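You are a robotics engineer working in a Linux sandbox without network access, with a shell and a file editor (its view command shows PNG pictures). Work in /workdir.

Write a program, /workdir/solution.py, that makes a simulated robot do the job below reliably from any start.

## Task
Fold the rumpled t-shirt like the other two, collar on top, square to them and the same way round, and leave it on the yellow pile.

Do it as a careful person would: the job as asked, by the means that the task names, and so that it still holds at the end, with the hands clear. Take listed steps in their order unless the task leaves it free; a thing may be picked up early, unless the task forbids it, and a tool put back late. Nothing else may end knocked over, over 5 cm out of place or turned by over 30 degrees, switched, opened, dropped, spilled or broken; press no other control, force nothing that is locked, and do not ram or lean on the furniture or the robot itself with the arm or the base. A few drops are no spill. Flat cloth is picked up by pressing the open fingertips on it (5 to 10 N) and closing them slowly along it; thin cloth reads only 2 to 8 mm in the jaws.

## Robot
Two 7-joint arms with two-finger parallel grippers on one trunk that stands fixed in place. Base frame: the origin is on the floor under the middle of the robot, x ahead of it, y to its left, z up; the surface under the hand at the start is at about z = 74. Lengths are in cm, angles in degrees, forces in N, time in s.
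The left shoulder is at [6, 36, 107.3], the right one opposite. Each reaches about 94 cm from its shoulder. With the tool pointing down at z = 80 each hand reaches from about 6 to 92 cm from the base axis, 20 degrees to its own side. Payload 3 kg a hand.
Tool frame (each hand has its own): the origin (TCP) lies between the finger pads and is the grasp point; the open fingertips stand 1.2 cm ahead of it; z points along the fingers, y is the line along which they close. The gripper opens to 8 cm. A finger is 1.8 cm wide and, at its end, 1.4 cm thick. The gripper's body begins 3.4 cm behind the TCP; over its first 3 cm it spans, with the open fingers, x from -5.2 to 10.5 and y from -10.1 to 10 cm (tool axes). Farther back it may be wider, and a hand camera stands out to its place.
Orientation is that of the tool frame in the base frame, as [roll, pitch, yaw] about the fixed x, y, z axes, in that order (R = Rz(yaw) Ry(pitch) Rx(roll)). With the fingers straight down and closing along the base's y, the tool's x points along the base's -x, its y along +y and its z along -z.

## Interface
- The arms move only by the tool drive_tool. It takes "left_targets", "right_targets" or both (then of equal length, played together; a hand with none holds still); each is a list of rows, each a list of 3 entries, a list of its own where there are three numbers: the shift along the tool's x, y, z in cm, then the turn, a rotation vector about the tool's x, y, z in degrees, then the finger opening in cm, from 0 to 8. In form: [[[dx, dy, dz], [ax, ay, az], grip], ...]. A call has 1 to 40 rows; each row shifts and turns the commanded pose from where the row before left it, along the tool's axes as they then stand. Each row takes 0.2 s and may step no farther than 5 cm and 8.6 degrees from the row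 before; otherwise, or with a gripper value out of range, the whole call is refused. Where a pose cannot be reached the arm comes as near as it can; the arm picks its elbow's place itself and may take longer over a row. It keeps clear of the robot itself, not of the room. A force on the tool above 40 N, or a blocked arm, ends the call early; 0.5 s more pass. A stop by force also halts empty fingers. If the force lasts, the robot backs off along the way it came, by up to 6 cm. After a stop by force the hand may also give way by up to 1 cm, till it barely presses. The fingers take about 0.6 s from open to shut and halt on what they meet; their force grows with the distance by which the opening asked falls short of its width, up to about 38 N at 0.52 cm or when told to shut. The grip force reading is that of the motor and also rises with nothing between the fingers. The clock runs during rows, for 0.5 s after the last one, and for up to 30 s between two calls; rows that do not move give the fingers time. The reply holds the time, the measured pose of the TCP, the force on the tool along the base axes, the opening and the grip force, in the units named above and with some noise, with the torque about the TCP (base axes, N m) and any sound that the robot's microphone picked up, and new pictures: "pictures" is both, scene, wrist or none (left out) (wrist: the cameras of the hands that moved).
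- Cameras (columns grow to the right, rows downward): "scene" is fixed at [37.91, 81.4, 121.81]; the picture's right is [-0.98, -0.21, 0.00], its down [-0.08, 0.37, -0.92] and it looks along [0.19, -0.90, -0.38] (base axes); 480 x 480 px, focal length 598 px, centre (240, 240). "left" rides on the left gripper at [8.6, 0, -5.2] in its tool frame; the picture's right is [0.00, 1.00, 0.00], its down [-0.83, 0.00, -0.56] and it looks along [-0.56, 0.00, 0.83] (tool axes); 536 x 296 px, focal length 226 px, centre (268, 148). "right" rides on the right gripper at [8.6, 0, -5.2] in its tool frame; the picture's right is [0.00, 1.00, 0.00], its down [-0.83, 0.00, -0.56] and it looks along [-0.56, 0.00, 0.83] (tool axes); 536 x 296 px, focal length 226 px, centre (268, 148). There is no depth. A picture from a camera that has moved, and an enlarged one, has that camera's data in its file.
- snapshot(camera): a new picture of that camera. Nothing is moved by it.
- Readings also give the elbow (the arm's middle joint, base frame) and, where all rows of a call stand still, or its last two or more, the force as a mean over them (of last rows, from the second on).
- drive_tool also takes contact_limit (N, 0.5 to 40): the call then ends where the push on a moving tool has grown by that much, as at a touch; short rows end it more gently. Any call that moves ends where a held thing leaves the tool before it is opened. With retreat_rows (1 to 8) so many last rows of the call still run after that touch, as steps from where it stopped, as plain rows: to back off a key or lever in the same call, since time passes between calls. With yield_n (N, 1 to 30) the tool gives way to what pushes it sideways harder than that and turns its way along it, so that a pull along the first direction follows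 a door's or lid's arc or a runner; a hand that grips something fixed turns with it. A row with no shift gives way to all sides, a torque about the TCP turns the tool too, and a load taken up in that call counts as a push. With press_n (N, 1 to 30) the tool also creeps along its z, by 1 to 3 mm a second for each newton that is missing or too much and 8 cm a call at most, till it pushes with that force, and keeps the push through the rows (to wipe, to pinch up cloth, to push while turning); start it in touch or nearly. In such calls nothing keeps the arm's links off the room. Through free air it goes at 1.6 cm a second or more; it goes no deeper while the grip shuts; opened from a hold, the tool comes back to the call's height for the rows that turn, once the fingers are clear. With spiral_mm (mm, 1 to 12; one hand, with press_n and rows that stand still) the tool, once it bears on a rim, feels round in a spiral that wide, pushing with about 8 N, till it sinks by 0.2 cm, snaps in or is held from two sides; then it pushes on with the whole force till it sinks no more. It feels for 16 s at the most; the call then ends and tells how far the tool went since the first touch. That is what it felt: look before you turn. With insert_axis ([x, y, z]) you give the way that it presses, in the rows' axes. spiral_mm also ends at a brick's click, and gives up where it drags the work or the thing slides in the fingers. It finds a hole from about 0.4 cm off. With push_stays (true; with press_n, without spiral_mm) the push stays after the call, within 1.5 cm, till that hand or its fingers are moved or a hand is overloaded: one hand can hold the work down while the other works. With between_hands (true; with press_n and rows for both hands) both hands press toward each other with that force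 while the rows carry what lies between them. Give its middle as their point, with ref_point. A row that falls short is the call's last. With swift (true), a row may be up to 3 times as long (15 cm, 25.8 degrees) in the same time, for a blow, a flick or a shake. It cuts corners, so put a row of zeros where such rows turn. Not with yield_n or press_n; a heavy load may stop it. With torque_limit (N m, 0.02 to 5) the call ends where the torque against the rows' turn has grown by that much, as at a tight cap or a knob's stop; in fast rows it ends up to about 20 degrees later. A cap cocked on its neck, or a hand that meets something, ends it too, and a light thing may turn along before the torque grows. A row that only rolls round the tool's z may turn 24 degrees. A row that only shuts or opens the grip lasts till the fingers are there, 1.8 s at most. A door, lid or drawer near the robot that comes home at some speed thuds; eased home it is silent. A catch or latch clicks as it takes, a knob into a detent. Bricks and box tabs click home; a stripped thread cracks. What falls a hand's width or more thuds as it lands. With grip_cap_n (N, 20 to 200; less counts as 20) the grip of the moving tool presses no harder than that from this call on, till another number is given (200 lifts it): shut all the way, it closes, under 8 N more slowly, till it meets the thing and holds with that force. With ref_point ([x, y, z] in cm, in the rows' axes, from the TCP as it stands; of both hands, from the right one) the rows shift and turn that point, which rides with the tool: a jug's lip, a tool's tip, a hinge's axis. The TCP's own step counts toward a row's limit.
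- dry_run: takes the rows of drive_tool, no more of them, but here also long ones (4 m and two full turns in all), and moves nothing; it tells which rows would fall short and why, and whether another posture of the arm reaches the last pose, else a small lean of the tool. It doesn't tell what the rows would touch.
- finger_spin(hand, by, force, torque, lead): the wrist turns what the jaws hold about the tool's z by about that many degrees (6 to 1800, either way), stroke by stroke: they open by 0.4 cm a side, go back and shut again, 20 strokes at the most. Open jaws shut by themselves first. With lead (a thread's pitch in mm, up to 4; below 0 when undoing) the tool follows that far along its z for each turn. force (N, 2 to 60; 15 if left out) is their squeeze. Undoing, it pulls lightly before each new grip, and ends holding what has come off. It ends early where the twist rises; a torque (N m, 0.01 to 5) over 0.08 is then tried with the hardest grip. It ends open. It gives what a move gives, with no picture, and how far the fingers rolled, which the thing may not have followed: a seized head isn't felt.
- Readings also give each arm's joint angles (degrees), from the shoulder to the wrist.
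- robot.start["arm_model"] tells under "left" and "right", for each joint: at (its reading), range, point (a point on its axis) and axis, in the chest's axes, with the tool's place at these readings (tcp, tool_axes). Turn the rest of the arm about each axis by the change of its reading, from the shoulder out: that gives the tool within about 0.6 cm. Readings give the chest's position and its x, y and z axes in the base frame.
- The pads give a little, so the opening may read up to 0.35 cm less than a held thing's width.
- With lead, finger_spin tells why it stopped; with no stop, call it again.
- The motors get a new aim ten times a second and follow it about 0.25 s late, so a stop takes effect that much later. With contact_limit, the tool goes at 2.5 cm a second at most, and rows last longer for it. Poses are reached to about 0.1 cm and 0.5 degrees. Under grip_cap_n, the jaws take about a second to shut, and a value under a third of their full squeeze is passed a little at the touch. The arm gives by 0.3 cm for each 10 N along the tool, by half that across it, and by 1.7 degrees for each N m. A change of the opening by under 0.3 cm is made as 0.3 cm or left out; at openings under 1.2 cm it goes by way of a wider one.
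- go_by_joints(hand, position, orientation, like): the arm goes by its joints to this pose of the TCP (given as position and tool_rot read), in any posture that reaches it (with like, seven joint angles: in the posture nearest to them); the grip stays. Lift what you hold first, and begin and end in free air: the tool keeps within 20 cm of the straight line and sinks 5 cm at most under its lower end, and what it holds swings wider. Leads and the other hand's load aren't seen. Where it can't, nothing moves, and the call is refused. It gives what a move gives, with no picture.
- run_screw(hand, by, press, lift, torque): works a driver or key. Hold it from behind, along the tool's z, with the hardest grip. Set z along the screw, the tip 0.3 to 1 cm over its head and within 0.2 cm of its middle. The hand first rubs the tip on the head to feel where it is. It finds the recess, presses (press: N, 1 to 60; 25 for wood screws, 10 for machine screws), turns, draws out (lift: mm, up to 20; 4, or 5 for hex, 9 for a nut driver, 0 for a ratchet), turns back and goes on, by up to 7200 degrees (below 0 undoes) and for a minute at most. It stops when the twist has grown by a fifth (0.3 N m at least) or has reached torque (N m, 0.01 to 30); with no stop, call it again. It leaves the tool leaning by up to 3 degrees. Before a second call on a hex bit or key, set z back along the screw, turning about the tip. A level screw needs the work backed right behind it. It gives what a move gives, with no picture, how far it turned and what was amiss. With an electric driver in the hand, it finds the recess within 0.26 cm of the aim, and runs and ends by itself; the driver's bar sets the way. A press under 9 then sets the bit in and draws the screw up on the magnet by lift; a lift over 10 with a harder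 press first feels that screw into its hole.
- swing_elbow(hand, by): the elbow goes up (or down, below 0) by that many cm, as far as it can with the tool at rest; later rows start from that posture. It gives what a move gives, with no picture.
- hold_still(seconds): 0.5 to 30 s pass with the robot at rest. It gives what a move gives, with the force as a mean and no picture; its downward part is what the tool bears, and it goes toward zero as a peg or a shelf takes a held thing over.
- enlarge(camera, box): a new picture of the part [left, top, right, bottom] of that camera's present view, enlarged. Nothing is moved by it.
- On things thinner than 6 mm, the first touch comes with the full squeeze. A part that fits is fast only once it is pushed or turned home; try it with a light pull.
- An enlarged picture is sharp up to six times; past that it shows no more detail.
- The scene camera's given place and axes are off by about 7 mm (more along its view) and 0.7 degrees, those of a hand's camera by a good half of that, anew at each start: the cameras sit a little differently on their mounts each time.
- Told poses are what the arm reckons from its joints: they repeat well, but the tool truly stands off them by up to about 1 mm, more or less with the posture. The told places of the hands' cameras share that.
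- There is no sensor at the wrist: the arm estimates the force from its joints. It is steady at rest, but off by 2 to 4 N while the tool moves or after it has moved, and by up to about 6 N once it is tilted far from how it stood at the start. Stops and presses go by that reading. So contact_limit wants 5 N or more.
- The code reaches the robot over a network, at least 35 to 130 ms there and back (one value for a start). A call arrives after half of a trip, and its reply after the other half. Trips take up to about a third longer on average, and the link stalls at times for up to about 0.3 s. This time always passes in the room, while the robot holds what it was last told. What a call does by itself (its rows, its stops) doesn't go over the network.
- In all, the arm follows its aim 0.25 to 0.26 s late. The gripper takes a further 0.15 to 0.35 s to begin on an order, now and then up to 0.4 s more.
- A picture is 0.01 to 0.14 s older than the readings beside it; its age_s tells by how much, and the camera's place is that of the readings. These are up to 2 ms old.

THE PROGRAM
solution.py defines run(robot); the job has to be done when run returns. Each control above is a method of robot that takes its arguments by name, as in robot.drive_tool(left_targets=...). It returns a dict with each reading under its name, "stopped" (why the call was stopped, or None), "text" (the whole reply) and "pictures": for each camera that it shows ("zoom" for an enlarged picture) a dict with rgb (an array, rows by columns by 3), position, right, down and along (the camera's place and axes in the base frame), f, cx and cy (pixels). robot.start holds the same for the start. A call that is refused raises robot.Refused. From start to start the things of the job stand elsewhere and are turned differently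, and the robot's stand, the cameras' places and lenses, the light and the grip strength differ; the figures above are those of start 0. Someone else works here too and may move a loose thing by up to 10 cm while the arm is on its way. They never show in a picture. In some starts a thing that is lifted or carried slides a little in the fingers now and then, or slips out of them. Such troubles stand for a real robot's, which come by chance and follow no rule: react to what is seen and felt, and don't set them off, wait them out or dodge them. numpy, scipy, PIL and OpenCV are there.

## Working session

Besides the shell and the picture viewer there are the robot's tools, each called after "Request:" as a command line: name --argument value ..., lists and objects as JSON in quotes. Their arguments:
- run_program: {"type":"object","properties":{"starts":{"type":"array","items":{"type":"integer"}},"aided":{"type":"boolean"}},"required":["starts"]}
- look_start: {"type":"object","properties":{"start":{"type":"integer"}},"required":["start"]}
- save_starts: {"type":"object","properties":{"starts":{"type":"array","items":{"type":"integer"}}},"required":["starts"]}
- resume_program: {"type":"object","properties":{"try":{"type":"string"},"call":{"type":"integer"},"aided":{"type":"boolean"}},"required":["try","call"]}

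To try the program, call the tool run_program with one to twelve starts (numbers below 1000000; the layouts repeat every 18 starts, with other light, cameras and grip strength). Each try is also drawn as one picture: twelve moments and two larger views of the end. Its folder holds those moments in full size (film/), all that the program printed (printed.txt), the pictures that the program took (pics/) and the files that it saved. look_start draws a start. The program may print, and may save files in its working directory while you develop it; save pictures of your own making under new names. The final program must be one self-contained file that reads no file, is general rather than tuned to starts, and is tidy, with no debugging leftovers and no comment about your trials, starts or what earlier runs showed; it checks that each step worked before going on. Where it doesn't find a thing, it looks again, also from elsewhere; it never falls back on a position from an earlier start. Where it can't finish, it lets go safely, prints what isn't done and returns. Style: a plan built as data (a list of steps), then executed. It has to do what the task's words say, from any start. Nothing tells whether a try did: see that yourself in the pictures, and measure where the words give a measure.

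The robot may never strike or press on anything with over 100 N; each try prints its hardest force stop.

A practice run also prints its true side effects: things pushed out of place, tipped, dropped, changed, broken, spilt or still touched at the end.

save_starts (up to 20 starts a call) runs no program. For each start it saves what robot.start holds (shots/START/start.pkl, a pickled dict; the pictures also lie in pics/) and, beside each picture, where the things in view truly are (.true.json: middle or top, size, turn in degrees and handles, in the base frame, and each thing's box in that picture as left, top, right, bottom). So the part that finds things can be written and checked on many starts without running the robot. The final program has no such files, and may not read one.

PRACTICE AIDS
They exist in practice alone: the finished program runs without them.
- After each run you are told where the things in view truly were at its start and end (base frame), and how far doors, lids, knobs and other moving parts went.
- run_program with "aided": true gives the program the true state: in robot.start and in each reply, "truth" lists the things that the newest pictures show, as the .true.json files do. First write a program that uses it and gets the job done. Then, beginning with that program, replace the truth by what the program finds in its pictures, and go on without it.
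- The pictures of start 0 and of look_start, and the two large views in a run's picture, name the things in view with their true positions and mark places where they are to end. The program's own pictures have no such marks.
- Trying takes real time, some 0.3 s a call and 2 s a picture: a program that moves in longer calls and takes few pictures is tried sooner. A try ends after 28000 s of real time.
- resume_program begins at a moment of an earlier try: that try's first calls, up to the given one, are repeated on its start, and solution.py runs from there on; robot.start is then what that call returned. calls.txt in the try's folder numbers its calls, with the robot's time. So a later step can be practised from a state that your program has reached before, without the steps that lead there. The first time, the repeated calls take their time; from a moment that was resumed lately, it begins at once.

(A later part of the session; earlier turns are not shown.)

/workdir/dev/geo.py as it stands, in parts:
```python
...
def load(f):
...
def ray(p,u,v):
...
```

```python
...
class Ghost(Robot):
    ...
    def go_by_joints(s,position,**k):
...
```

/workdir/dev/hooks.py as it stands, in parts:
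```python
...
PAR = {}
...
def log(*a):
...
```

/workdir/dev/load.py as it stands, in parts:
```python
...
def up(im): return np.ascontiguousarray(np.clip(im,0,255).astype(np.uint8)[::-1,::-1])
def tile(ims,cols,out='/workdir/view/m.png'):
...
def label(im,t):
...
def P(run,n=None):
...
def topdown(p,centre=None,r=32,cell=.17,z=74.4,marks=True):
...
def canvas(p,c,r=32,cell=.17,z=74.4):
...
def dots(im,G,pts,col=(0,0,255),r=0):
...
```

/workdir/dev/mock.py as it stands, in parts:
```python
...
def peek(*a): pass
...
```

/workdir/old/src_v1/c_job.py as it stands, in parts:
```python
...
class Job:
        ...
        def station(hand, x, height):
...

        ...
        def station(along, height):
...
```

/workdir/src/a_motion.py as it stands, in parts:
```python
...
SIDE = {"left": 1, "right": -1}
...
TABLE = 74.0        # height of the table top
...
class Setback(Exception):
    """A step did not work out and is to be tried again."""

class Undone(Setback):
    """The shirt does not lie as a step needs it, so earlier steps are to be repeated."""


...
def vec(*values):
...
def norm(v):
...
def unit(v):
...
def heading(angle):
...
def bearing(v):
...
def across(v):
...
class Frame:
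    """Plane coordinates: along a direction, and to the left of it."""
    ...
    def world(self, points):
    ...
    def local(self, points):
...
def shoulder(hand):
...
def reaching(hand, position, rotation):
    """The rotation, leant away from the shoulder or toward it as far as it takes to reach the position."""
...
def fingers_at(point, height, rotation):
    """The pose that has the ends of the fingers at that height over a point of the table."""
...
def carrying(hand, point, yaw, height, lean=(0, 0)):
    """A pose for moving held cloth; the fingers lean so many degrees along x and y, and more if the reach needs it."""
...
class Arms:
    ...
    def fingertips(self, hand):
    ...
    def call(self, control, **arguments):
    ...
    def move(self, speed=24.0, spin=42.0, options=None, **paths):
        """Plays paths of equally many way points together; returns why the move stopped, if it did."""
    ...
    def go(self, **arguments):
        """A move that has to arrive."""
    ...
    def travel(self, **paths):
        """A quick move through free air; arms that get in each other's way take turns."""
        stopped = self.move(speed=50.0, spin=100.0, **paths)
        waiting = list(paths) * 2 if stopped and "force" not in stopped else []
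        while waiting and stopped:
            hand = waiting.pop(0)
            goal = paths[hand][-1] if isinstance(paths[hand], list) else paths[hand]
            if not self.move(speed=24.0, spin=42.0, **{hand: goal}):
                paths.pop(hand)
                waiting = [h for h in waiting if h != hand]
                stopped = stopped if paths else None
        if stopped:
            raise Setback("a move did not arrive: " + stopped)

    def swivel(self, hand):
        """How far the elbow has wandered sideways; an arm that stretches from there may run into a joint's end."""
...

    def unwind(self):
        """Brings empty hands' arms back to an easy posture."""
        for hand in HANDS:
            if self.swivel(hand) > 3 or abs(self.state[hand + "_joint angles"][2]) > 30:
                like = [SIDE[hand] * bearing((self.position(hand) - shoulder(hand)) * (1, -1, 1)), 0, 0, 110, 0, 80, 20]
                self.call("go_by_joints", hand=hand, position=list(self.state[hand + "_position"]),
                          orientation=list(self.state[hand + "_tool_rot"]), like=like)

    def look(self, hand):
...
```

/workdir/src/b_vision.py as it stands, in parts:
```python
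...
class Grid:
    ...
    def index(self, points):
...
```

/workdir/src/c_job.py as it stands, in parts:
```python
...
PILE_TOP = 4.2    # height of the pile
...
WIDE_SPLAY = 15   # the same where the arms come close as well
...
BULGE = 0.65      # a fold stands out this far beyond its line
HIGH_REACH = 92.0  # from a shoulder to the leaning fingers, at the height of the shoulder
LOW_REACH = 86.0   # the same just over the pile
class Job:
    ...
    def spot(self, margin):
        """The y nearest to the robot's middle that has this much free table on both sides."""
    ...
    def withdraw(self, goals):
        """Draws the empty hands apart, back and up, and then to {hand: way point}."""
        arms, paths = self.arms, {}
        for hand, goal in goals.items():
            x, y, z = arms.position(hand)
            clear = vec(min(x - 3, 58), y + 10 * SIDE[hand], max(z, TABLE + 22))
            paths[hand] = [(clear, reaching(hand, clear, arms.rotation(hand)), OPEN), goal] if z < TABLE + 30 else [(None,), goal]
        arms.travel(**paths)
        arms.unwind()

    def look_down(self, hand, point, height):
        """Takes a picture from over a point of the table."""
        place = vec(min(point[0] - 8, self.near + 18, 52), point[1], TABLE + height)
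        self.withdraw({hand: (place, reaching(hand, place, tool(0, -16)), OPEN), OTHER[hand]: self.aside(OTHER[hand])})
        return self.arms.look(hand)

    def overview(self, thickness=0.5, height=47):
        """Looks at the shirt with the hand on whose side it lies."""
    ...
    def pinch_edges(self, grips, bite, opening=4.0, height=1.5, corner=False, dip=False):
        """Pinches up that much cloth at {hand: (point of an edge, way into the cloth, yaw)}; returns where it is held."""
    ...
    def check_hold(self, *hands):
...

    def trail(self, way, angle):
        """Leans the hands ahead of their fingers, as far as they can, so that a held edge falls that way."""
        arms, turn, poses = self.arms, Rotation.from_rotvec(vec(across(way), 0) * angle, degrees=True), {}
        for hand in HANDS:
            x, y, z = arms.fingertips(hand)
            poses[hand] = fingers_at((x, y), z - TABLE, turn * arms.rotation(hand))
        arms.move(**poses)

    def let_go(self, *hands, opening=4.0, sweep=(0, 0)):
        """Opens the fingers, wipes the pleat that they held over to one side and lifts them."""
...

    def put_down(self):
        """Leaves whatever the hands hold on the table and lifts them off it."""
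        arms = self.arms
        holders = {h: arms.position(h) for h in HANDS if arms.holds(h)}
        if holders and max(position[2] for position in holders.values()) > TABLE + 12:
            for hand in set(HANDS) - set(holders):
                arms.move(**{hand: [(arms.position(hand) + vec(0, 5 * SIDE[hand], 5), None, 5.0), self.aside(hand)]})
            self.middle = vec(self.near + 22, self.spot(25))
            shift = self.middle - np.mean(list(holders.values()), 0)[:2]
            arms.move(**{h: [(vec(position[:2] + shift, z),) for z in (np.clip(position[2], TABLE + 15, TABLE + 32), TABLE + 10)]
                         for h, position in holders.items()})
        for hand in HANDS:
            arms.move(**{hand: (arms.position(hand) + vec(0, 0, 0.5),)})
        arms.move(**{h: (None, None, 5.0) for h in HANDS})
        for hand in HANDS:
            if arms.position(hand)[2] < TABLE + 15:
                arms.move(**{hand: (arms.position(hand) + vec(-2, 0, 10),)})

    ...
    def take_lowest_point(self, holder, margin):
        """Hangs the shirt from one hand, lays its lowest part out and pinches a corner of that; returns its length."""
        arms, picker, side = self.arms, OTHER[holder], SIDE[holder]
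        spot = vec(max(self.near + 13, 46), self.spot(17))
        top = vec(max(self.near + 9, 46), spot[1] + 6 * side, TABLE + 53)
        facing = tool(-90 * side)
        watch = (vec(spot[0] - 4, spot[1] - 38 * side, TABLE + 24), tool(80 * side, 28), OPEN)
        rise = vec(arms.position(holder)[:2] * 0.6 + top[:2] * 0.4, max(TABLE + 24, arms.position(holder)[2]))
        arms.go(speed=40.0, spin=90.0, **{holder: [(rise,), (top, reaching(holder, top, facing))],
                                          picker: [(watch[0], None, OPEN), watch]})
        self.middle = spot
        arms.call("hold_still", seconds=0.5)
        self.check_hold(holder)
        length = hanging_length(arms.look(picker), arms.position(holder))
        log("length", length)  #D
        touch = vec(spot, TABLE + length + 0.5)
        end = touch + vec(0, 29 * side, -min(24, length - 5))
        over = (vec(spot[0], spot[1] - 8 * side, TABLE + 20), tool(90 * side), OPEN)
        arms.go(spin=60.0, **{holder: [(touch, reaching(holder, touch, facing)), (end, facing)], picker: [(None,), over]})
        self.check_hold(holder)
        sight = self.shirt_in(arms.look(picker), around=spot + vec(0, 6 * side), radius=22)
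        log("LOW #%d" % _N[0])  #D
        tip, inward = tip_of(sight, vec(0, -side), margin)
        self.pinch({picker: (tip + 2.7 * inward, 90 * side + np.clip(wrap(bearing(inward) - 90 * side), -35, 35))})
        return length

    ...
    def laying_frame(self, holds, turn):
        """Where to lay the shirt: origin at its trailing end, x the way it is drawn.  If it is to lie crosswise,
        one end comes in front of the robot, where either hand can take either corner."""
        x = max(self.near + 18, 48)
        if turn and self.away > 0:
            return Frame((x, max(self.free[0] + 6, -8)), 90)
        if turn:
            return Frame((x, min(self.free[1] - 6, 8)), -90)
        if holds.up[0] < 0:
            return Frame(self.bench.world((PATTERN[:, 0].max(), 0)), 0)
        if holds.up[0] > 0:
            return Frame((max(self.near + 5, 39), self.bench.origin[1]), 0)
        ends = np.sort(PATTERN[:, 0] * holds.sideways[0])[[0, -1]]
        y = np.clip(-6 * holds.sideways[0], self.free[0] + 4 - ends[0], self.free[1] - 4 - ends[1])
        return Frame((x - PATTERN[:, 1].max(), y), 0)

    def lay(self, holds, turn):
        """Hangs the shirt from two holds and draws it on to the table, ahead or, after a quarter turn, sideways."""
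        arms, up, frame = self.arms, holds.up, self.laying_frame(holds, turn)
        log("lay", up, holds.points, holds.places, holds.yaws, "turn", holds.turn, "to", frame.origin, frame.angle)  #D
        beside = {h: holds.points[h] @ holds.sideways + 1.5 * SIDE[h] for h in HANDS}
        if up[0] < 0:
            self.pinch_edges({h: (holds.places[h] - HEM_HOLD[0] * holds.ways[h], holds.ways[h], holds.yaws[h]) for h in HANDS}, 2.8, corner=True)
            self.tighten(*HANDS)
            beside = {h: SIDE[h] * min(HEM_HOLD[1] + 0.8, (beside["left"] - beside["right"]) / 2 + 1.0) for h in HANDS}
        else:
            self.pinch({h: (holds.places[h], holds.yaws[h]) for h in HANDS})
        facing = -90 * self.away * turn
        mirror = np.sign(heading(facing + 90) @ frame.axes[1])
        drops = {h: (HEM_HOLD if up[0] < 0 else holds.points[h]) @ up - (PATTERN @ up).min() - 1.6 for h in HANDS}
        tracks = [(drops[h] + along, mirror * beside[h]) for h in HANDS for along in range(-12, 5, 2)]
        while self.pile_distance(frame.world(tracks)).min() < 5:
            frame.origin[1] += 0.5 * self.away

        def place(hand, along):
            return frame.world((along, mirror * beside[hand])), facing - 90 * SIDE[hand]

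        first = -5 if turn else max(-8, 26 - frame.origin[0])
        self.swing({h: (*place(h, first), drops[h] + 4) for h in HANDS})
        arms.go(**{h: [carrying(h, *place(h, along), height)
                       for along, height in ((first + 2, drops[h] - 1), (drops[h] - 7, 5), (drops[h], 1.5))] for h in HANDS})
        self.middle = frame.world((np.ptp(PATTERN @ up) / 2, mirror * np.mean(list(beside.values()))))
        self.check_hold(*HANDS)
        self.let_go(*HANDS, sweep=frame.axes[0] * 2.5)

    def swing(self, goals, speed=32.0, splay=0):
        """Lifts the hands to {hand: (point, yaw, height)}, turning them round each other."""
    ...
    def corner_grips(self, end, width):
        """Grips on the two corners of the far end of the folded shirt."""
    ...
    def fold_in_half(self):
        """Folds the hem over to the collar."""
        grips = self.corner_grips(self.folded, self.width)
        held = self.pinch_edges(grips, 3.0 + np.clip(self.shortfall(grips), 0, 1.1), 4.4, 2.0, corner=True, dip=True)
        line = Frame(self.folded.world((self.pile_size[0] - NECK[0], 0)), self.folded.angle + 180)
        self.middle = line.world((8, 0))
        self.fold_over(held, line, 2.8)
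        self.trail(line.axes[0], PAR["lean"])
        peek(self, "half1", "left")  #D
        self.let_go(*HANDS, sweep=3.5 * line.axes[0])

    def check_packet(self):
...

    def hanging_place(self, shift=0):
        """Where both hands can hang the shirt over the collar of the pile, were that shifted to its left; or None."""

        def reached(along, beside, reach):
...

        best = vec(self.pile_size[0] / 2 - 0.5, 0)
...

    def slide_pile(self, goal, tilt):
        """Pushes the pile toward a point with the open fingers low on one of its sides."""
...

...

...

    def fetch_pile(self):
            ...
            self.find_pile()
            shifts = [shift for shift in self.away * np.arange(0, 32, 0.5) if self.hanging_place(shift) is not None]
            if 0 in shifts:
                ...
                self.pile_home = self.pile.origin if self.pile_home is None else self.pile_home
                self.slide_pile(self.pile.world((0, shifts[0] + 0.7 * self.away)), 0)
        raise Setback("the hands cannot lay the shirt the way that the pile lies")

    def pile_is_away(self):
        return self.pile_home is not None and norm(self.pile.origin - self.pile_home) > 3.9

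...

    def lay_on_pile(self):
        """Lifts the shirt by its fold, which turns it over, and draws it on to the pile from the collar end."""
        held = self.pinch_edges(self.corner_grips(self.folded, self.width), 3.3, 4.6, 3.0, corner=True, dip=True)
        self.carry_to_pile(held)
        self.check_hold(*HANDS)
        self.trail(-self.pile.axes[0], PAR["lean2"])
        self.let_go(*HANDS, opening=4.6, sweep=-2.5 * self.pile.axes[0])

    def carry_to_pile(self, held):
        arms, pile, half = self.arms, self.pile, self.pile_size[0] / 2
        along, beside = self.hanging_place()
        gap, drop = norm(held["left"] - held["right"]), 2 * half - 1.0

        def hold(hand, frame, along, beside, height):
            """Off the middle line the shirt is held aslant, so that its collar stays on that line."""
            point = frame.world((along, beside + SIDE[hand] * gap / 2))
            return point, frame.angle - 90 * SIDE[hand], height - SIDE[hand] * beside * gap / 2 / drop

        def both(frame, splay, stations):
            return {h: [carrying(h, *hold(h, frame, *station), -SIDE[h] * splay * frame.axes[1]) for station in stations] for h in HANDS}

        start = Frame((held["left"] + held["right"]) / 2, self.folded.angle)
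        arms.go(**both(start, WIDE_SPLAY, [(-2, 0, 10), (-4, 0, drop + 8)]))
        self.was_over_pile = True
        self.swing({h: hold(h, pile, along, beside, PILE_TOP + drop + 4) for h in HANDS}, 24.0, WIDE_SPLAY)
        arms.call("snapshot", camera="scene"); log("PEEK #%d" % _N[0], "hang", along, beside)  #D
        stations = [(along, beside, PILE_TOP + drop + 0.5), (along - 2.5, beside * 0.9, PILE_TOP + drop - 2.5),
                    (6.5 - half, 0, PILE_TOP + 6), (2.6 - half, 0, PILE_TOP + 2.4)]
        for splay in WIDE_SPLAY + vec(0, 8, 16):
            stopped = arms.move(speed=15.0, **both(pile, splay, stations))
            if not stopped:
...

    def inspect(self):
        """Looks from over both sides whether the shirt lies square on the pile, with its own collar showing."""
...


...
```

```bash
cd /workdir && cat > /tmp/a.py <<'E'
exec(open('/workdir/dev/load.py').read())
r='036_start89'; ims=[]
for n in (92,113):
    ims.append(label(topdown(P(r,n),cell=.14,r=28),n))
for n in (101,122,189):
    p=P(r,n); ims.append(label(np.ascontiguousarray(p['rgb']),n)); 
    c=vec(83,17.7) if n!=101 else vec(82.3,-12.1)
    G,im=canvas(p,c,r=10,cell=.05); dots(im,G,[c],r=3); ims.append(label(up(im),n))
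tile(ims,3)
E
python3 /tmp/a.py
```

```text
(no output)
```

View /workdir/view/m.png

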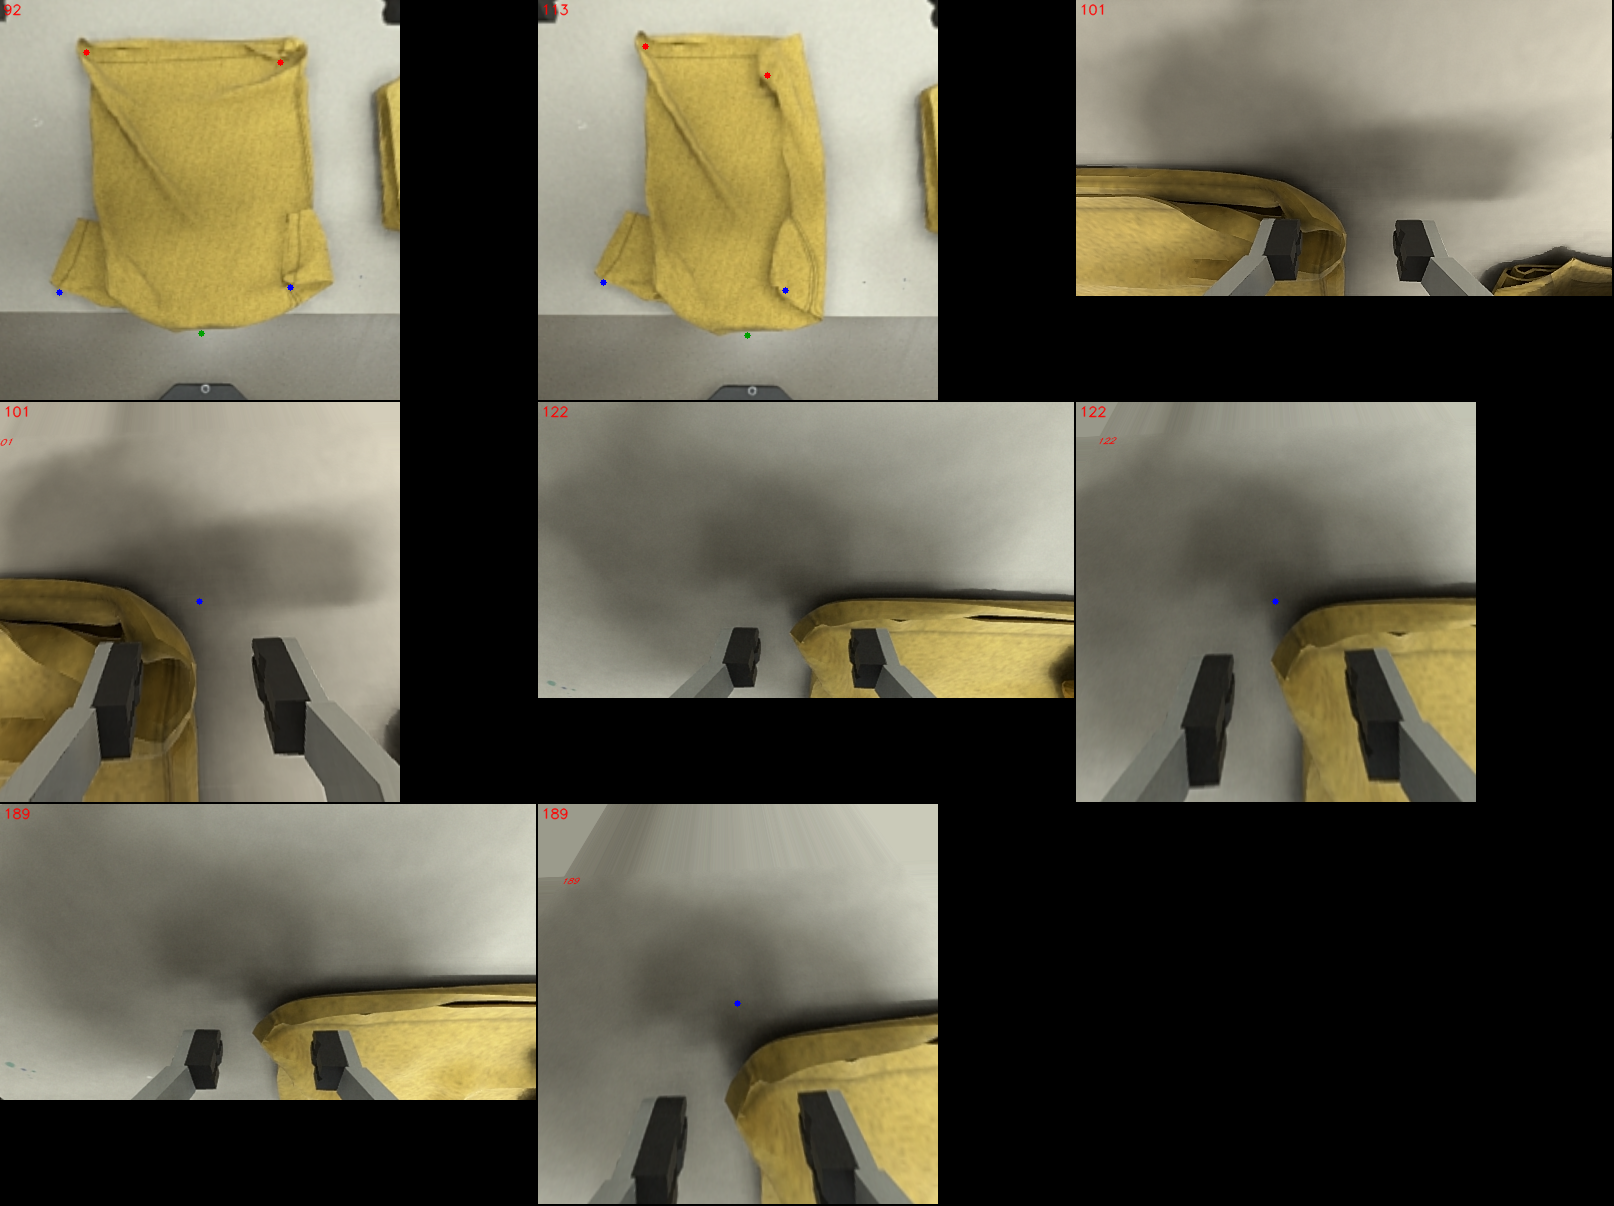

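```bash
cd /workdir && grep -n -B12 -A3 "out of reach')" runs/036_start85/log.txt | cut -c1-200 | tail -40; echo; grep -n -A22 "STEP fold it in half" runs/036_start84/log.txt | cut -c1-230 | head -50; for r in runs/03[456]_start*; do grep -A12 "^fold side" $r/log.txt | grep "edge shift" | sed -E 's/edge shift \[array\(//; s/\)\]//' | tr '\n' ' '; echo; done | cut -c1-150 | grep -v '^$' | head -40
```

```text
280-   hold #287 t 483.00 l [81.15, 12.88, 76.81] Fz2.5 w0.24 g37.8 r [47.94, 11.32, 79.5] Fz0.7 w0.36 g9.7
281-   hold #288 t 485.70 l [80.83, 7.56, 76.66] Fz2.0 w0.24 g37.6 r [47.85, 5.13, 76.68] Fz1.8 w0.36 g9.5
282-STEP check the width #294 494.20
283-   TRUE #296 [[83.0, 5.4, 74.7], [82.9, -3.7, 74.9], [47.2, -0.8, 75.5], [46.9, 4.8, 75.1]] neck [41.2, 3.3, 74.2] open 0.55 top 77.50
284-SHOW #296 497.40
285-measure -2.25 [43.4 19.5] width 19.21 sides [-0.2 -0.1] [0.6 0.1]
286-STEP fold it in half #296 497.40
287-   TRUE #298 [[83.0, 5.4, 74.7], [82.9, -3.7, 74.9], [47.2, -0.8, 75.5], [46.9, 4.8, 75.1]] neck [41.2, 3.3, 74.2] open 0.55 top 77.50
288-PEEK #298 left
289-   TRUE #299 [[83.0, 5.4, 74.7], [82.9, -3.7, 74.9], [47.2, -0.8, 75.5], [46.9, 4.8, 75.1]] neck [41.2, 3.3, 74.2] open 0.55 top 77.50
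290-PEEK #299 right
291-edge shift [array([0.5, 2. ]), array([ 1. , -0.2])]
292:SETBACK #299 Undone('the shirt lies out of reach')
293-STEP find the shirt and the pile #304 505.90

103:STEP fold it in half #103 180.10
104-   TRUE #105 [[77.7, 12.5, 75.5], [77.7, 5.5, 74.4], [44.1, 9.8, 74.8], [44.2, 8.9, 75.5]] neck [36.1, 7.5, 74.2] open 0.55 top 77.70
105-PEEK #105 left
106-   TRUE #106 [[77.7, 12.5, 75.5], [77.7, 5.5, 74.4], [44.1, 9.8, 74.8], [44.2, 8.9, 75.5]] neck [36.1, 7.5, 74.2] open 0.55 top 77.70
107-PEEK #106 right
108-edge shift [array([0.6, 0. ]), array([0.8, 0.6])]
109-   touch #109 t 187.70 l [78.51, 15.04, 75.71] Fz2.9 w4.38 g0.1 r [79.42, 0.36, 75.83] Fz-0.4 w4.39 g0.1
110-   hold #110 t 190.30 l [76.28, 14.91, 76.96] Fz-0.4 w0.33 g22.1 r [77.17, 0.34, 77.04] Fz-2.8 w0.24 g14.1
111-   hold #111 t 195.20 l [41.8, 13.73, 77.88] Fz-0.5 w0.33 g22.1 r [42.19, -0.95, 77.94] Fz0.2 w0.24 g13.7
112-   TRUE #113 [[40.4, 11.7, 77.8], [41.4, 3.5, 76.7], [45.0, 9.8, 74.9], [45.1, 9.0, 75.5]] neck [36.9, 7.5, 74.2] open 0.28 top 78.30
113-GLIMPSE #113 half1 left
114-   TRUE #115 [[39.2, 11.6, 76.5], [40.8, 3.7, 76.1], [44.9, 9.8, 74.8], [45.0, 9.0, 75.5]] neck [36.9, 7.5, 74.2] open 0.29 top 77.70
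115-GLIMPSE #115 half2 left
116-   !! #116 ['right hand out of reach, approached as far as the arm can: row 1 (row 1: joint 6 at its end (1 is at the shoulder); short by 2.4 cm and 0.0 degrees)']
117-STEP check the size #116 201.40
118-   !! #117 ['left hand out of reach, approached as far as the arm can: row 3 (row 3: joint 5, 6 at its end (1 is at the shoulder); short by 5.2 cm and 10.0 degrees)']
119-   !! #118 ['left hand out of reach, approached as far as the arm can: row 1 (row 1: joint 5, 6 at its end (1 is at the shoulder); short by 1.9 cm and 6.0 degrees)']
120-   !! #120 ['left hand out of reach, approached as far as the arm can: row 1 (row 1: joint 5, 6 at its end (1 is at the shoulder); short by 1.9 cm and 6.0 degrees)']
121-SETBACK #120 Setback('a move did not arrive: out of reach')
122-   !! #121 ['left hand out of reach, approached as far as the arm can: row 1 (row 1: joint 5, 6 at its end (1 is at the shoulder); short by 0.4 cm and 0.0 degrees)']
123-STEP check the size #123 214.60
124-   !! #124 ['left hand out of reach, approached as far as the arm can: row 1 (row 1: joint 5, 6 at its end (1 is at the shoulder); short by 5.7 cm and 10.0 degrees)']
125-   !! #125 ['left hand out of reach, approached as far as the arm can: row 1 (row 1: joint 5, 6 at its end (1 is at the shoulder); short by 1.9 cm and 6.0 degrees)']
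[-0. , -0.6] [0. , 0.1] [ 0. , -0.5] [-0. ,  0.3] 
[-0. ,  0.1] [ 0. , -0.2] [ 0. , -0.2] [ 0. , -0.7] 
[0. , 0.3] [-0. , -0.3] [0.1, 1.6] [0.1, 0.8] 
[-0. , -0.2] [0.1, 0.9] 
[-0. ,  0.7] [-0. ,  0.7] 
[-0. , -0.1] [0. , 0.3] [ 0., -0.] [-0.1, -1.1] 
[-0. ,  0.1] [ 0. , -0.7] [0. , 0.1] [-0. , -0.2] 
[0. , 0.1] [0. , 0.4] [0. , 0.7] [0. , 0.2] 
[ 0. , -0.2] [ 0. , -0.4] [ 0. , -0.7] [ 0. , -0.4] 
[-0. , -0.4] [-0. , -0.1] [-0. ,  0.2] [-0. , -0.3] 
[0. , 0.6] [0. , 0.6] [0. , 0.2] [0. , 0.2] 
[-0. , -0.4] [-0. , -0.5] [0. , 0.3] [0. , 0.3] 
[0. , 0.3] [0. , 0.1] [0. , 0.9] [0. , 0.5] 
[0. , 0.5] [0. , 0.8] [0. , 0.1] [0. , 0.7] 
[0. , 0.6] [0. , 0.4] [0. , 0.1] [0. , 0.5] 
[ 0. , -0.8] [-0. ,  0.5] [ 0. , -0.6] [ 0. , -0.2] 
[ 0. , -0.2] [-0. ,  0.1] [-0. ,  0.1] [-0. ,  0.5] 
[0., 0.] [ 0. , -0.4] [-0. ,  0.4] [ 0., -0.] 
[-0. , -0.1] [0. , 0.5] [-0. ,  0.4] [-0.,  1.] 
[0.6, 1.4] [0. , 0.4] [-0. , -0.1] [-0. , -0.3] 
[0. , 0.1] [0. , 0.7] [ 0., -0.] [-0. ,  0.4] 
[0. , 0.2] [-0.1, -1.5] [-0. , -0.1] [-0. , -0.4] 
[-0. , -0.4] [-0. , -0.3] [-0. , -0.5] [-0. , -0.5] 
[0. , 0.7] [0. , 0.5] [-0. ,  0.2] [ 0.1, -1.6] 
[-0. ,  0.1] [ 0. , -1.2] [-0. , -0.8] [-0. , -0.7] [-0. , -0.1] [-0. , -0.8] [ 0., -0.] [-0. , -0.3] 
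[-0. , -0.4] [-0. , -0.4] [0. , 0.4] [0. , 0.8] 
[-0. ,  0.4] [-0. ,  0.5] [ 0., -0.] [-0. ,  0.1] 
[ 0. , -0.1] [-0.1,  2.4] [ 0. , -0.1] [ 0., -0.] [-0. ,  0.4] [-0. ,  0.1] [ 0. , -0.1] [ 0.2, -2.1] 
```

```bash
cd /workdir && cat dev/insp.py; python3 dev/insp.py 036 2>&1 | cut -c1-200 | tail -40
```

```text
# insp.py RUNS : the two inspection pictures of every stacking, with the side profiles
exec(open('/workdir/dev/load.py').read()); QUIET[0]=1; ims=[]
for run in sys.argv[1:]:
  for d in sorted(glob.glob(f'/workdir/runs/{run}_*'),key=lambda d:int(d.split('start')[1])):
    r=os.path.basename(d); L=open(d+'/log.txt').read()
    for m in re.finditer(r'STEP check how it lies.*?PILE #(\d+).*?PILE #(\d+)',L,re.S):
        pl=re.findall(r'^pile \[(.*?)\] (\S+) \[(.*?)\]',L[:m.start()],re.M)[-1]; pile=Frame([float(x) for x in pl[0].split()],float(pl[1])); size=vec([float(x) for x in pl[2].split()])
        j=mkjob(r); txt=''; halves=[]
        for side,n in zip((1,-1),m.groups()):
            p=P(r,int(n)); view=View(p); grid,_,cloth,_=j.table_view(view,PILE_TOP+2,.15,pile.origin,28)
            pts=min([grid.xy[b] for b in grid.blobs(cloth,150)],key=lambda q:norm(q.mean(0)-pile.origin))
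            u,v=(pile.local(pts)*(1,side)).T
            fl=np.array([v[np.abs(u-a)<.5].max(initial=0) for a in np.arange(-10,10.1)])-size[1]/2
            en=np.array([-u[np.abs(v-a)<.5].min(initial=0) for a in np.arange(0,8.1)])-size[0]/2
            txt+=' | side max %.1f med %.1f end max %.1f med %.1f'%(fl.max(),np.median(fl),en.max(),np.median(en))
            G=Grid((-15,-14),(16,14),.1); im=np.clip(view.rectify(pile.world(G.xy),TABLE+PILE_TOP+2)[0],0,255).astype(np.uint8)
            dots(im,G,densely(corners(size),.7),(0,0,255)); halves.append(im)
        t=tshirt(p)
        print(r,txt,'neck',pile.local(t['neck'][:2]) if t else '')
        ims.append(label(up(np.hstack([halves[1],halves[0]])),r[1:]+' top %.1f'%(t['top_z']-78.2 if t else 0)))
tile(ims,3)
036_start74  | side max 0.8 med 0.7 end max 1.1 med 0.8 | side max 0.9 med 0.8 end max 0.9 med 0.6 neck [10.6  1.5]
036_start81  | side max 2.4 med 1.0 end max 0.7 med 0.6 | side max 0.8 med 0.1 end max 0.9 med 0.9 neck [11.3 -1.7]
036_start82  | side max 1.9 med 0.6 end max 1.3 med 1.1 | side max 1.8 med 1.1 end max 1.3 med 0.3 neck [11.1 -1.9]
036_start85  | side max 1.0 med 0.3 end max 1.4 med 1.0 | side max 1.2 med 0.8 end max 1.3 med 1.2 neck [10.3 -0.3]
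036_start87  | side max 1.7 med 1.2 end max 2.1 med 1.7 | side max 1.9 med 0.3 end max 2.1 med 2.0 neck [8.1 2.1]
036_start88  | side max 0.5 med 0.4 end max 1.5 med 1.1 | side max 1.3 med 0.8 end max 1.4 med 1.1 neck [11.7 -0.1]
036_start105  | side max 2.1 med 1.3 end max 2.2 med 1.7 | side max -0.0 med -0.3 end max 2.2 med 1.9 neck [10.1  1.6]
036_start111  | side max 0.3 med 0.1 end max 1.1 med -0.2 | side max 1.4 med 0.9 end max 1.2 med 0.6 neck [11.4 -1.1]
```

View /workdir/view/m.png

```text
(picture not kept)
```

```bash
cd /workdir && cp -r src old/src_v7 && cat > /tmp/ed.py <<'E'
import re
def sub(path, old, new, n=1):
    s=open(path).read(); assert s.count(old)==n,(s.count(old),old); open(path,'w').write(s.replace(old,new))
J='/workdir/src/c_job.py'; A='/workdir/src/a_motion.py'; W='/workdir/src/b_wshape.py'
# 1 crosswise lay
sub(J,'''        if turn and self.away > 0:
            return Frame((x, max(self.free[0] + 6, -8)), 90)
        if turn:
            return Frame((x, min(self.free[1] - 6, 8)), -90)
''','''        if turn:
            way = 1 if sum(self.free) > 0 else -1
            first, last = np.sort(way * vec(self.free))
            return Frame((x, way * max(first + 6, min(-8, last - 47))), 90 * way)
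''')
sub(J,'''        facing = -90 * self.away * turn
        mirror = np.sign(heading(facing + 90) @ frame.axes[1])
''','''        facing, mirror = -frame.angle, -1 if turn else 1
''')
sub(J,"spot = vec(max(self.near + 13, 46), self.spot(17))","spot = vec(max(self.near + 13, 46), np.clip(self.spot(17), self.right + 32, self.left - 32))")
# 2 reach of the pile
sub(J,"HIGH_REACH = 92.0 ","HIGH_REACH = 88.5 ")
s=open(J).read()
a=s.index("    def hanging_place("); b=s.index("    def slide_pile(")
s=s[:a]+'''    def reaches_pile(self, shift):
        """Whether both hands could lay the shirt on the pile, were that shifted to its left."""
        half = self.pile_size[0] / 2
        return all(norm(self.pile.world((along, shift + SIDE[h] * self.width * 0.42)) - shoulder(h)[:2]) < reach
                   for h in HANDS for along, reach in ((half - 0.5, HIGH_REACH), (2 - half, LOW_REACH)))

'''+s[b:]
a=s.index("    def lay_on_pile("); b=s.index("    def inspect(")
s=s[:a]+'''    def lay_on_pile(self):
        """Lifts the shirt by its fold, which turns it over, and draws it on to the pile from the collar end."""
        arms, pile, half = self.arms, self.pile, self.pile_size[0] / 2
        held = self.pinch_edges(self.corner_grips(self.folded, self.width), 3.3, 4.6, 3.0, corner=True, dip=True)
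        gap, hanging = norm(held["left"] - held["right"]), PILE_TOP + 2 * half - 1.0

        def hold(hand, frame, along, height):
            return frame.world((along, SIDE[hand] * gap / 2)), frame.angle - 90 * SIDE[hand], height

        def both(frame, splay, stations):
            return {h: [carrying(h, *hold(h, frame, *station), -SIDE[h] * splay * frame.axes[1]) for station in stations] for h in HANDS}

        start = Frame((held["left"] + held["right"]) / 2, self.folded.angle)
        arms.go(**both(start, WIDE_SPLAY, [(-2, 10), (-4, hanging + 3.8)]))
        self.was_over_pile = True
        self.swing({h: hold(h, pile, half - 0.5, hanging + 4) for h in HANDS}, 24.0, WIDE_SPLAY)
        arms.call("snapshot", camera="scene"); log("PEEK #%d" % _N[0], "hang")  #D
        stations = [(half - 0.5, hanging + 0.5), (half - 3, hanging - 2.5), (6.5 - half, PILE_TOP + 6), (2.6 - half, PILE_TOP + 2.4)]
        for splay in WIDE_SPLAY + vec(0, 8, 16):
            stopped = arms.move(speed=15.0, **both(pile, splay, stations))
            if not stopped:
                break
            x, y, z = np.mean([arms.fingertips(h) for h in HANDS], 0)
            stations = [(pile.local((x, y))[0], z - TABLE), *(station for station in stations[:-1] if station[1] < z - TABLE), stations[-1]]
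        else:
            raise Setback("the hands did not get over the pile: " + stopped)
        self.check_hold(*HANDS)
        self.let_go(*HANDS, opening=4.6, sweep=-2.5 * pile.axes[0])

'''+s[b:]
open(J,'w').write(s)
sub(J,"if self.hanging_place(shift) is not None]","if self.reaches_pile(shift)]")
sub(J,"shifts[0] + 0.7 * self.away","shifts[0] + 1.5 * self.away")
sub(J,"norm(self.pile.origin - self.pile_home) > 3.9","norm(self.pile.origin - self.pile_home) > 3.2")
# 3 lean
s=open(J).read()
a=s.index("    def trail("); b=s.index("    def put_down(")
s=s[:a]+'''    def let_go(self, *hands, opening=4.0, sweep=(0, 0), lean=0):
        """Opens the fingers, wipes the pleat that they held over to one side and lifts them.
        If the hands lean to that side meanwhile, a held edge falls that way."""
        arms = self.arms
        upright = {h: arms.rotation(h) for h in hands}
        if lean:
            turn = Rotation.from_rotvec(vec(across(unit(sweep)), 0) * lean, degrees=True)
            arms.move(**{h: fingers_at(arms.fingertips(h)[:2], arms.fingertips(h)[2] - TABLE, turn * upright[h]) for h in hands})
            peek(self, "half1", "left")  #D
        arms.go(**{h: (None, None, opening) for h in hands})
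        paths = {h: [] for h in hands}
        for hand in hands:
            for rise, rotation in ((0, arms.rotation(hand)), (4.5, arms.rotation(hand)), (9, upright[hand])):
                place = arms.position(hand) + vec(sweep, rise)
                paths[hand].append((place, reaching(hand, place, rotation)))
        arms.move(**paths)

'''+s[b:]
open(J,'w').write(s)
sub(J,'''        self.trail(line.axes[0], PAR["lean"])
        peek(self, "half1", "left")  #D
        self.let_go(*HANDS, sweep=3.5 * line.axes[0])
''','''        self.let_go(*HANDS, sweep=3.5 * line.axes[0], lean=20)
''')
sub(J,"clear = vec(min(x - 3, 58), y","clear = vec(np.clip(x - 3, 45, 58), y")
sub(J,'''        arms.travel(**paths)
        arms.unwind()
''','''        try:
            arms.travel(**paths)
        except OutOfReach:
            if min(arms.position(h)[2] for h in goals) < TABLE + 15:
                raise
            for hand, (position, rotation, opening) in goals.items():
                arms.go_by_joints(hand, position, rotation)
                arms.go(**{hand: (None, None, opening)})
        arms.unwind()
''')
sub(A,'''class Undone(Setback):''','''class OutOfReach(Setback):
    """An arm did not get to a pose, though nothing was in its way."""


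class Undone(Setback):''')
sub(A,'''                stopped = stopped if paths else None
        if stopped:
            raise Setback("a move did not arrive: " + stopped)
''','''                stopped = stopped if paths else None
        if stopped:
            raise (OutOfReach if "reach" in stopped else Setback)("a move did not arrive: " + stopped)
''')
sub(A,'''    def unwind(self):
        """Brings empty hands' arms back to an easy posture."""
        for hand in HANDS:
            if self.swivel(hand) > 3 or abs(self.state[hand + "_joint angles"][2]) > 30:
                like = [SIDE[hand] * bearing((self.position(hand) - shoulder(hand)) * (1, -1, 1)), 0, 0, 110, 0, 80, 20]
                self.call("go_by_joints", hand=hand, position=list(self.state[hand + "_position"]),
                          orientation=list(self.state[hand + "_tool_rot"]), like=like)
''','''    def go_by_joints(self, hand, position, rotation):
        """Takes an empty hand to a pose, with its arm in an easy posture."""
        like = [SIDE[hand] * bearing((position - shoulder(hand)) * (1, -1, 1)), 0, 0, 110, 0, 80, 20]
        self.call("go_by_joints", hand=hand, position=position.tolist(), orientation=rotation.as_euler("xyz", degrees=True).tolist(), like=like)

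    def unwind(self):
        for hand in HANDS:
            if self.swivel(hand) > 3 or abs(self.state[hand + "_joint angles"][2]) > 30:
                self.go_by_joints(hand, self.position(hand), self.rotation(hand))
''')
E
python3 /tmp/ed.py; grep -h "stopped\|!!" runs/03[456]_start*/log.txt | sed -E 's/[0-9.]+/N/g' | cut -c1-140 | sort | uniq -c | sort -rn | head -20; grep -h "SETBACK" runs/03[456]_start*/log.txt | sed -E 's/#[0-9]+//' | sort | uniq -c | sort -rn; grep -h "^SHOW.*end\|^collar" runs/036_start*/log.txt | cut -c1-200
```

```text
     54    !! #N ['left hand out of reach, approached as far as the arm can: row N']
     31    !! #N ['left hand out of reach, approached as far as the arm can: row N (row N: joint N, N at its end (N is at the shoulder); short by N 
     21    !! #N ['right hand out of reach, approached as far as the arm can: row N']
     16    !! #N ['left hand out of reach, approached as far as the arm can: row N (row N: joint N at its end (N is at the shoulder); short by N cm 
     10    !! #N ['left hand out of reach, approached as far as the arm can: row N (row N: the arm would meet the other arm; short by N cm and N deg
      5    !! #N ["left hand out of reach, approached as far as the arm can: row N (row N: the arm would meet the robot's body; short by N cm and N 
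      4    !! #N ['right hand out of reach, approached as far as the arm can: row N (row N: the arm would meet the other arm; short by N cm and N de
      4    !! #N ['right hand out of reach, approached as far as the arm can: row N (row N: the arm is stretched; short by N cm and N degrees)']
      2 SETBACK #N Setback('a move did not arrive: stopped in row N (right hand): the held thing left the tool; the commanded pose is now the measur
      2    !! #N ['stopped in row N (right hand): the held thing left the tool; the commanded pose is now the measured one']
      1 SETBACK #N Setback('a move did not arrive: stopped in row N (left hand): the held thing left the tool; the commanded pose is now the measure
      1    !! #N ['stopped in row N (left hand): the held thing left the tool; the commanded pose is now the measured one']
      1    !! #N ['stopped in row N (left hand): the force on the tool passed its limit at N N (the readings are from after the stop); the commanded
      1    !! #N ['right hand out of reach, approached as far as the arm can: row N (row N: joint N at its end (N is at the shoulder); short by N cm
     17 SETBACK  Setback('a move did not arrive: out of reach')
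     14 SETBACK  Setback('the shirt and the pile were not both seen')
      9 SETBACK  Undone('the shirt offers no good hold')
      5 SETBACK  Undone('time')
      4 SETBACK  Setback('the edge of the shirt is not where it was')
      3 SETBACK  Undone('test')
      2 SETBACK  Undone('the sides are not folded straight')
      2 SETBACK  Undone('the shirt lies out of reach')
      2 SETBACK  Undone('the shirt is not in view')
      2 SETBACK  Undone('the shirt does not lie square on the pile')
      2 SETBACK  Undone('the first side is not folded straight')
      2 SETBACK  Undone('the collar of the shirt does not show on top')
      2 SETBACK  Setback('the right hand does not hold the shirt')
      2 SETBACK  Setback('the left hand does not hold the shirt')
      1 SETBACK  Undone('the shirt does not lie flat')
      1 SETBACK  Setback('the fingers met nothing')
      1 SETBACK  Setback('a move did not arrive: stopped in row 9 (right hand): the held thing left the tool; the commanded pose is now the measured one')
      1 SETBACK  Setback('a move did not arrive: stopped in row 9 (left hand): the held thing left the tool; the commanded pose is now the measured one')
      1 SETBACK  Setback('a move did not arrive: stopped in row 14 (right hand): the held thing left the tool; the commanded pose is now the measured one')
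collar 1.0 [4.6 0. ]
collar 1.0 [4.6 0. ]
collar 0.8767616 [3.5 1.2]
collar 0.9241594 [3.4 0.6]
SHOW #153 end faults [-0.1 -0.4 -1.7 -0.  -2.2 -1.  -3.3 -0. ] [array([3.5, 1.2]), array([3.4, 0.6])] [4.6 0. ]
collar 1.0 [4.4 0.2]
collar 1.0 [4.4 0.2]
collar 1.0 [4.4 0. ]
collar 1.0 [4.4 0. ]
collar 0.9878497 [ 6.4 -1.2]
collar 0.8934242 [ 6.2 -1.5]
SHOW #271 end faults [-1.9 -1.1 -2.6 -1.2 -0.8 -0.8 -1.8 -1.2] [array([ 6.4, -1.2]), array([ 6.2, -1.5])] [4.4 0. ]
collar 1.0 [4.6 0. ]
collar 1.0 [4.6 0. ]
collar 0.9011774 [5.2 0.6]
collar 0.6041445 [ 5.8 -0.7]
SHOW #144 end faults [-1.4 -1.2 -2.5 -1.3 -1.3 -1.1 -2.4 -1.4] [array([5.2, 0.6]), None] [4.6 0. ]
collar 1.0 [4.3 0. ]
collar 1.0 [4.3 0.2]
collar 1.0 [4.3 0. ]
collar 1.0 [4.7 0. ]
collar 1.0 [4.7 0.2]
collar 0.99785346 [ 5.5 -0.6]
collar 0.9554925 [ 5.6 -0.6]
SHOW #215 end faults [ 0.2  0.1 -2.8 -1.6 -1.4 -0.6 -3.8 -1.4] [array([ 5.5, -0.6]), array([ 5.6, -0.6])] [4.7 0.2]
collar 0.9998215 [4.4 0.2]
collar 0.99861467 [4.4 0.2]
collar 0.7113104 [ 5.3 -0.4]
collar 0.99264127 [ 4.3 -2.5]
SHOW #160 end faults [-0.3  0.  -2.8 -1.  -0.4 -0.6 -2.2 -1. ] [array([ 5.3, -0.4]), array([ 4.3, -2.5])] [4.4 0.2]
collar 1.0 [4.4 0.2]
collar 1.0 [4.4 0.2]
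collar 1.0 [4.7 0.2]
collar 1.0 [4.6 0.2]
collar 0.90389156 [5.6 1.2]
collar 0.73411274 [5.3 0.2]
SHOW #173 end faults [-1.2 -0.6 -3.  -1.  -1.1 -0.9 -2.6 -1. ] [array([5.6, 1.2]), array([5.3, 0.2])] [4.6 0.2]
collar 1.0 [4.6 0. ]
collar 1.0 [4.7 0.2]
collar 1.0 [4.6 0.2]
collar 0.9028044 [1.6 0.9]
collar 0.7007984 [1.6 1.2]
SHOW #159 end faults [-0.5 -0.8 -1.6 -0.3 -0.3  0.3 -2.5 -0.2] [array([1.6, 0.9]), array([1.6, 1.2])] [4.6 0.2]
collar 1.0 [4.6 0.2]
collar 1.0 [4.6 0. ]
collar 0.9696037 [ 5.3 -1.2]
collar 0.839347 [ 5.6 -0.9]
SHOW #142 end faults [-1.7 -1.2 -2.  -1.  -0.9 -0.8 -1.6 -0.9] [array([ 5.3, -1.2]), array([ 5.6, -0.9])] [4.6 0. ]
collar 0.9816815 [4.6 0.2]
collar 0.98652446 [4.6 0.2]
collar 1.0 [4.4 0. ]
```

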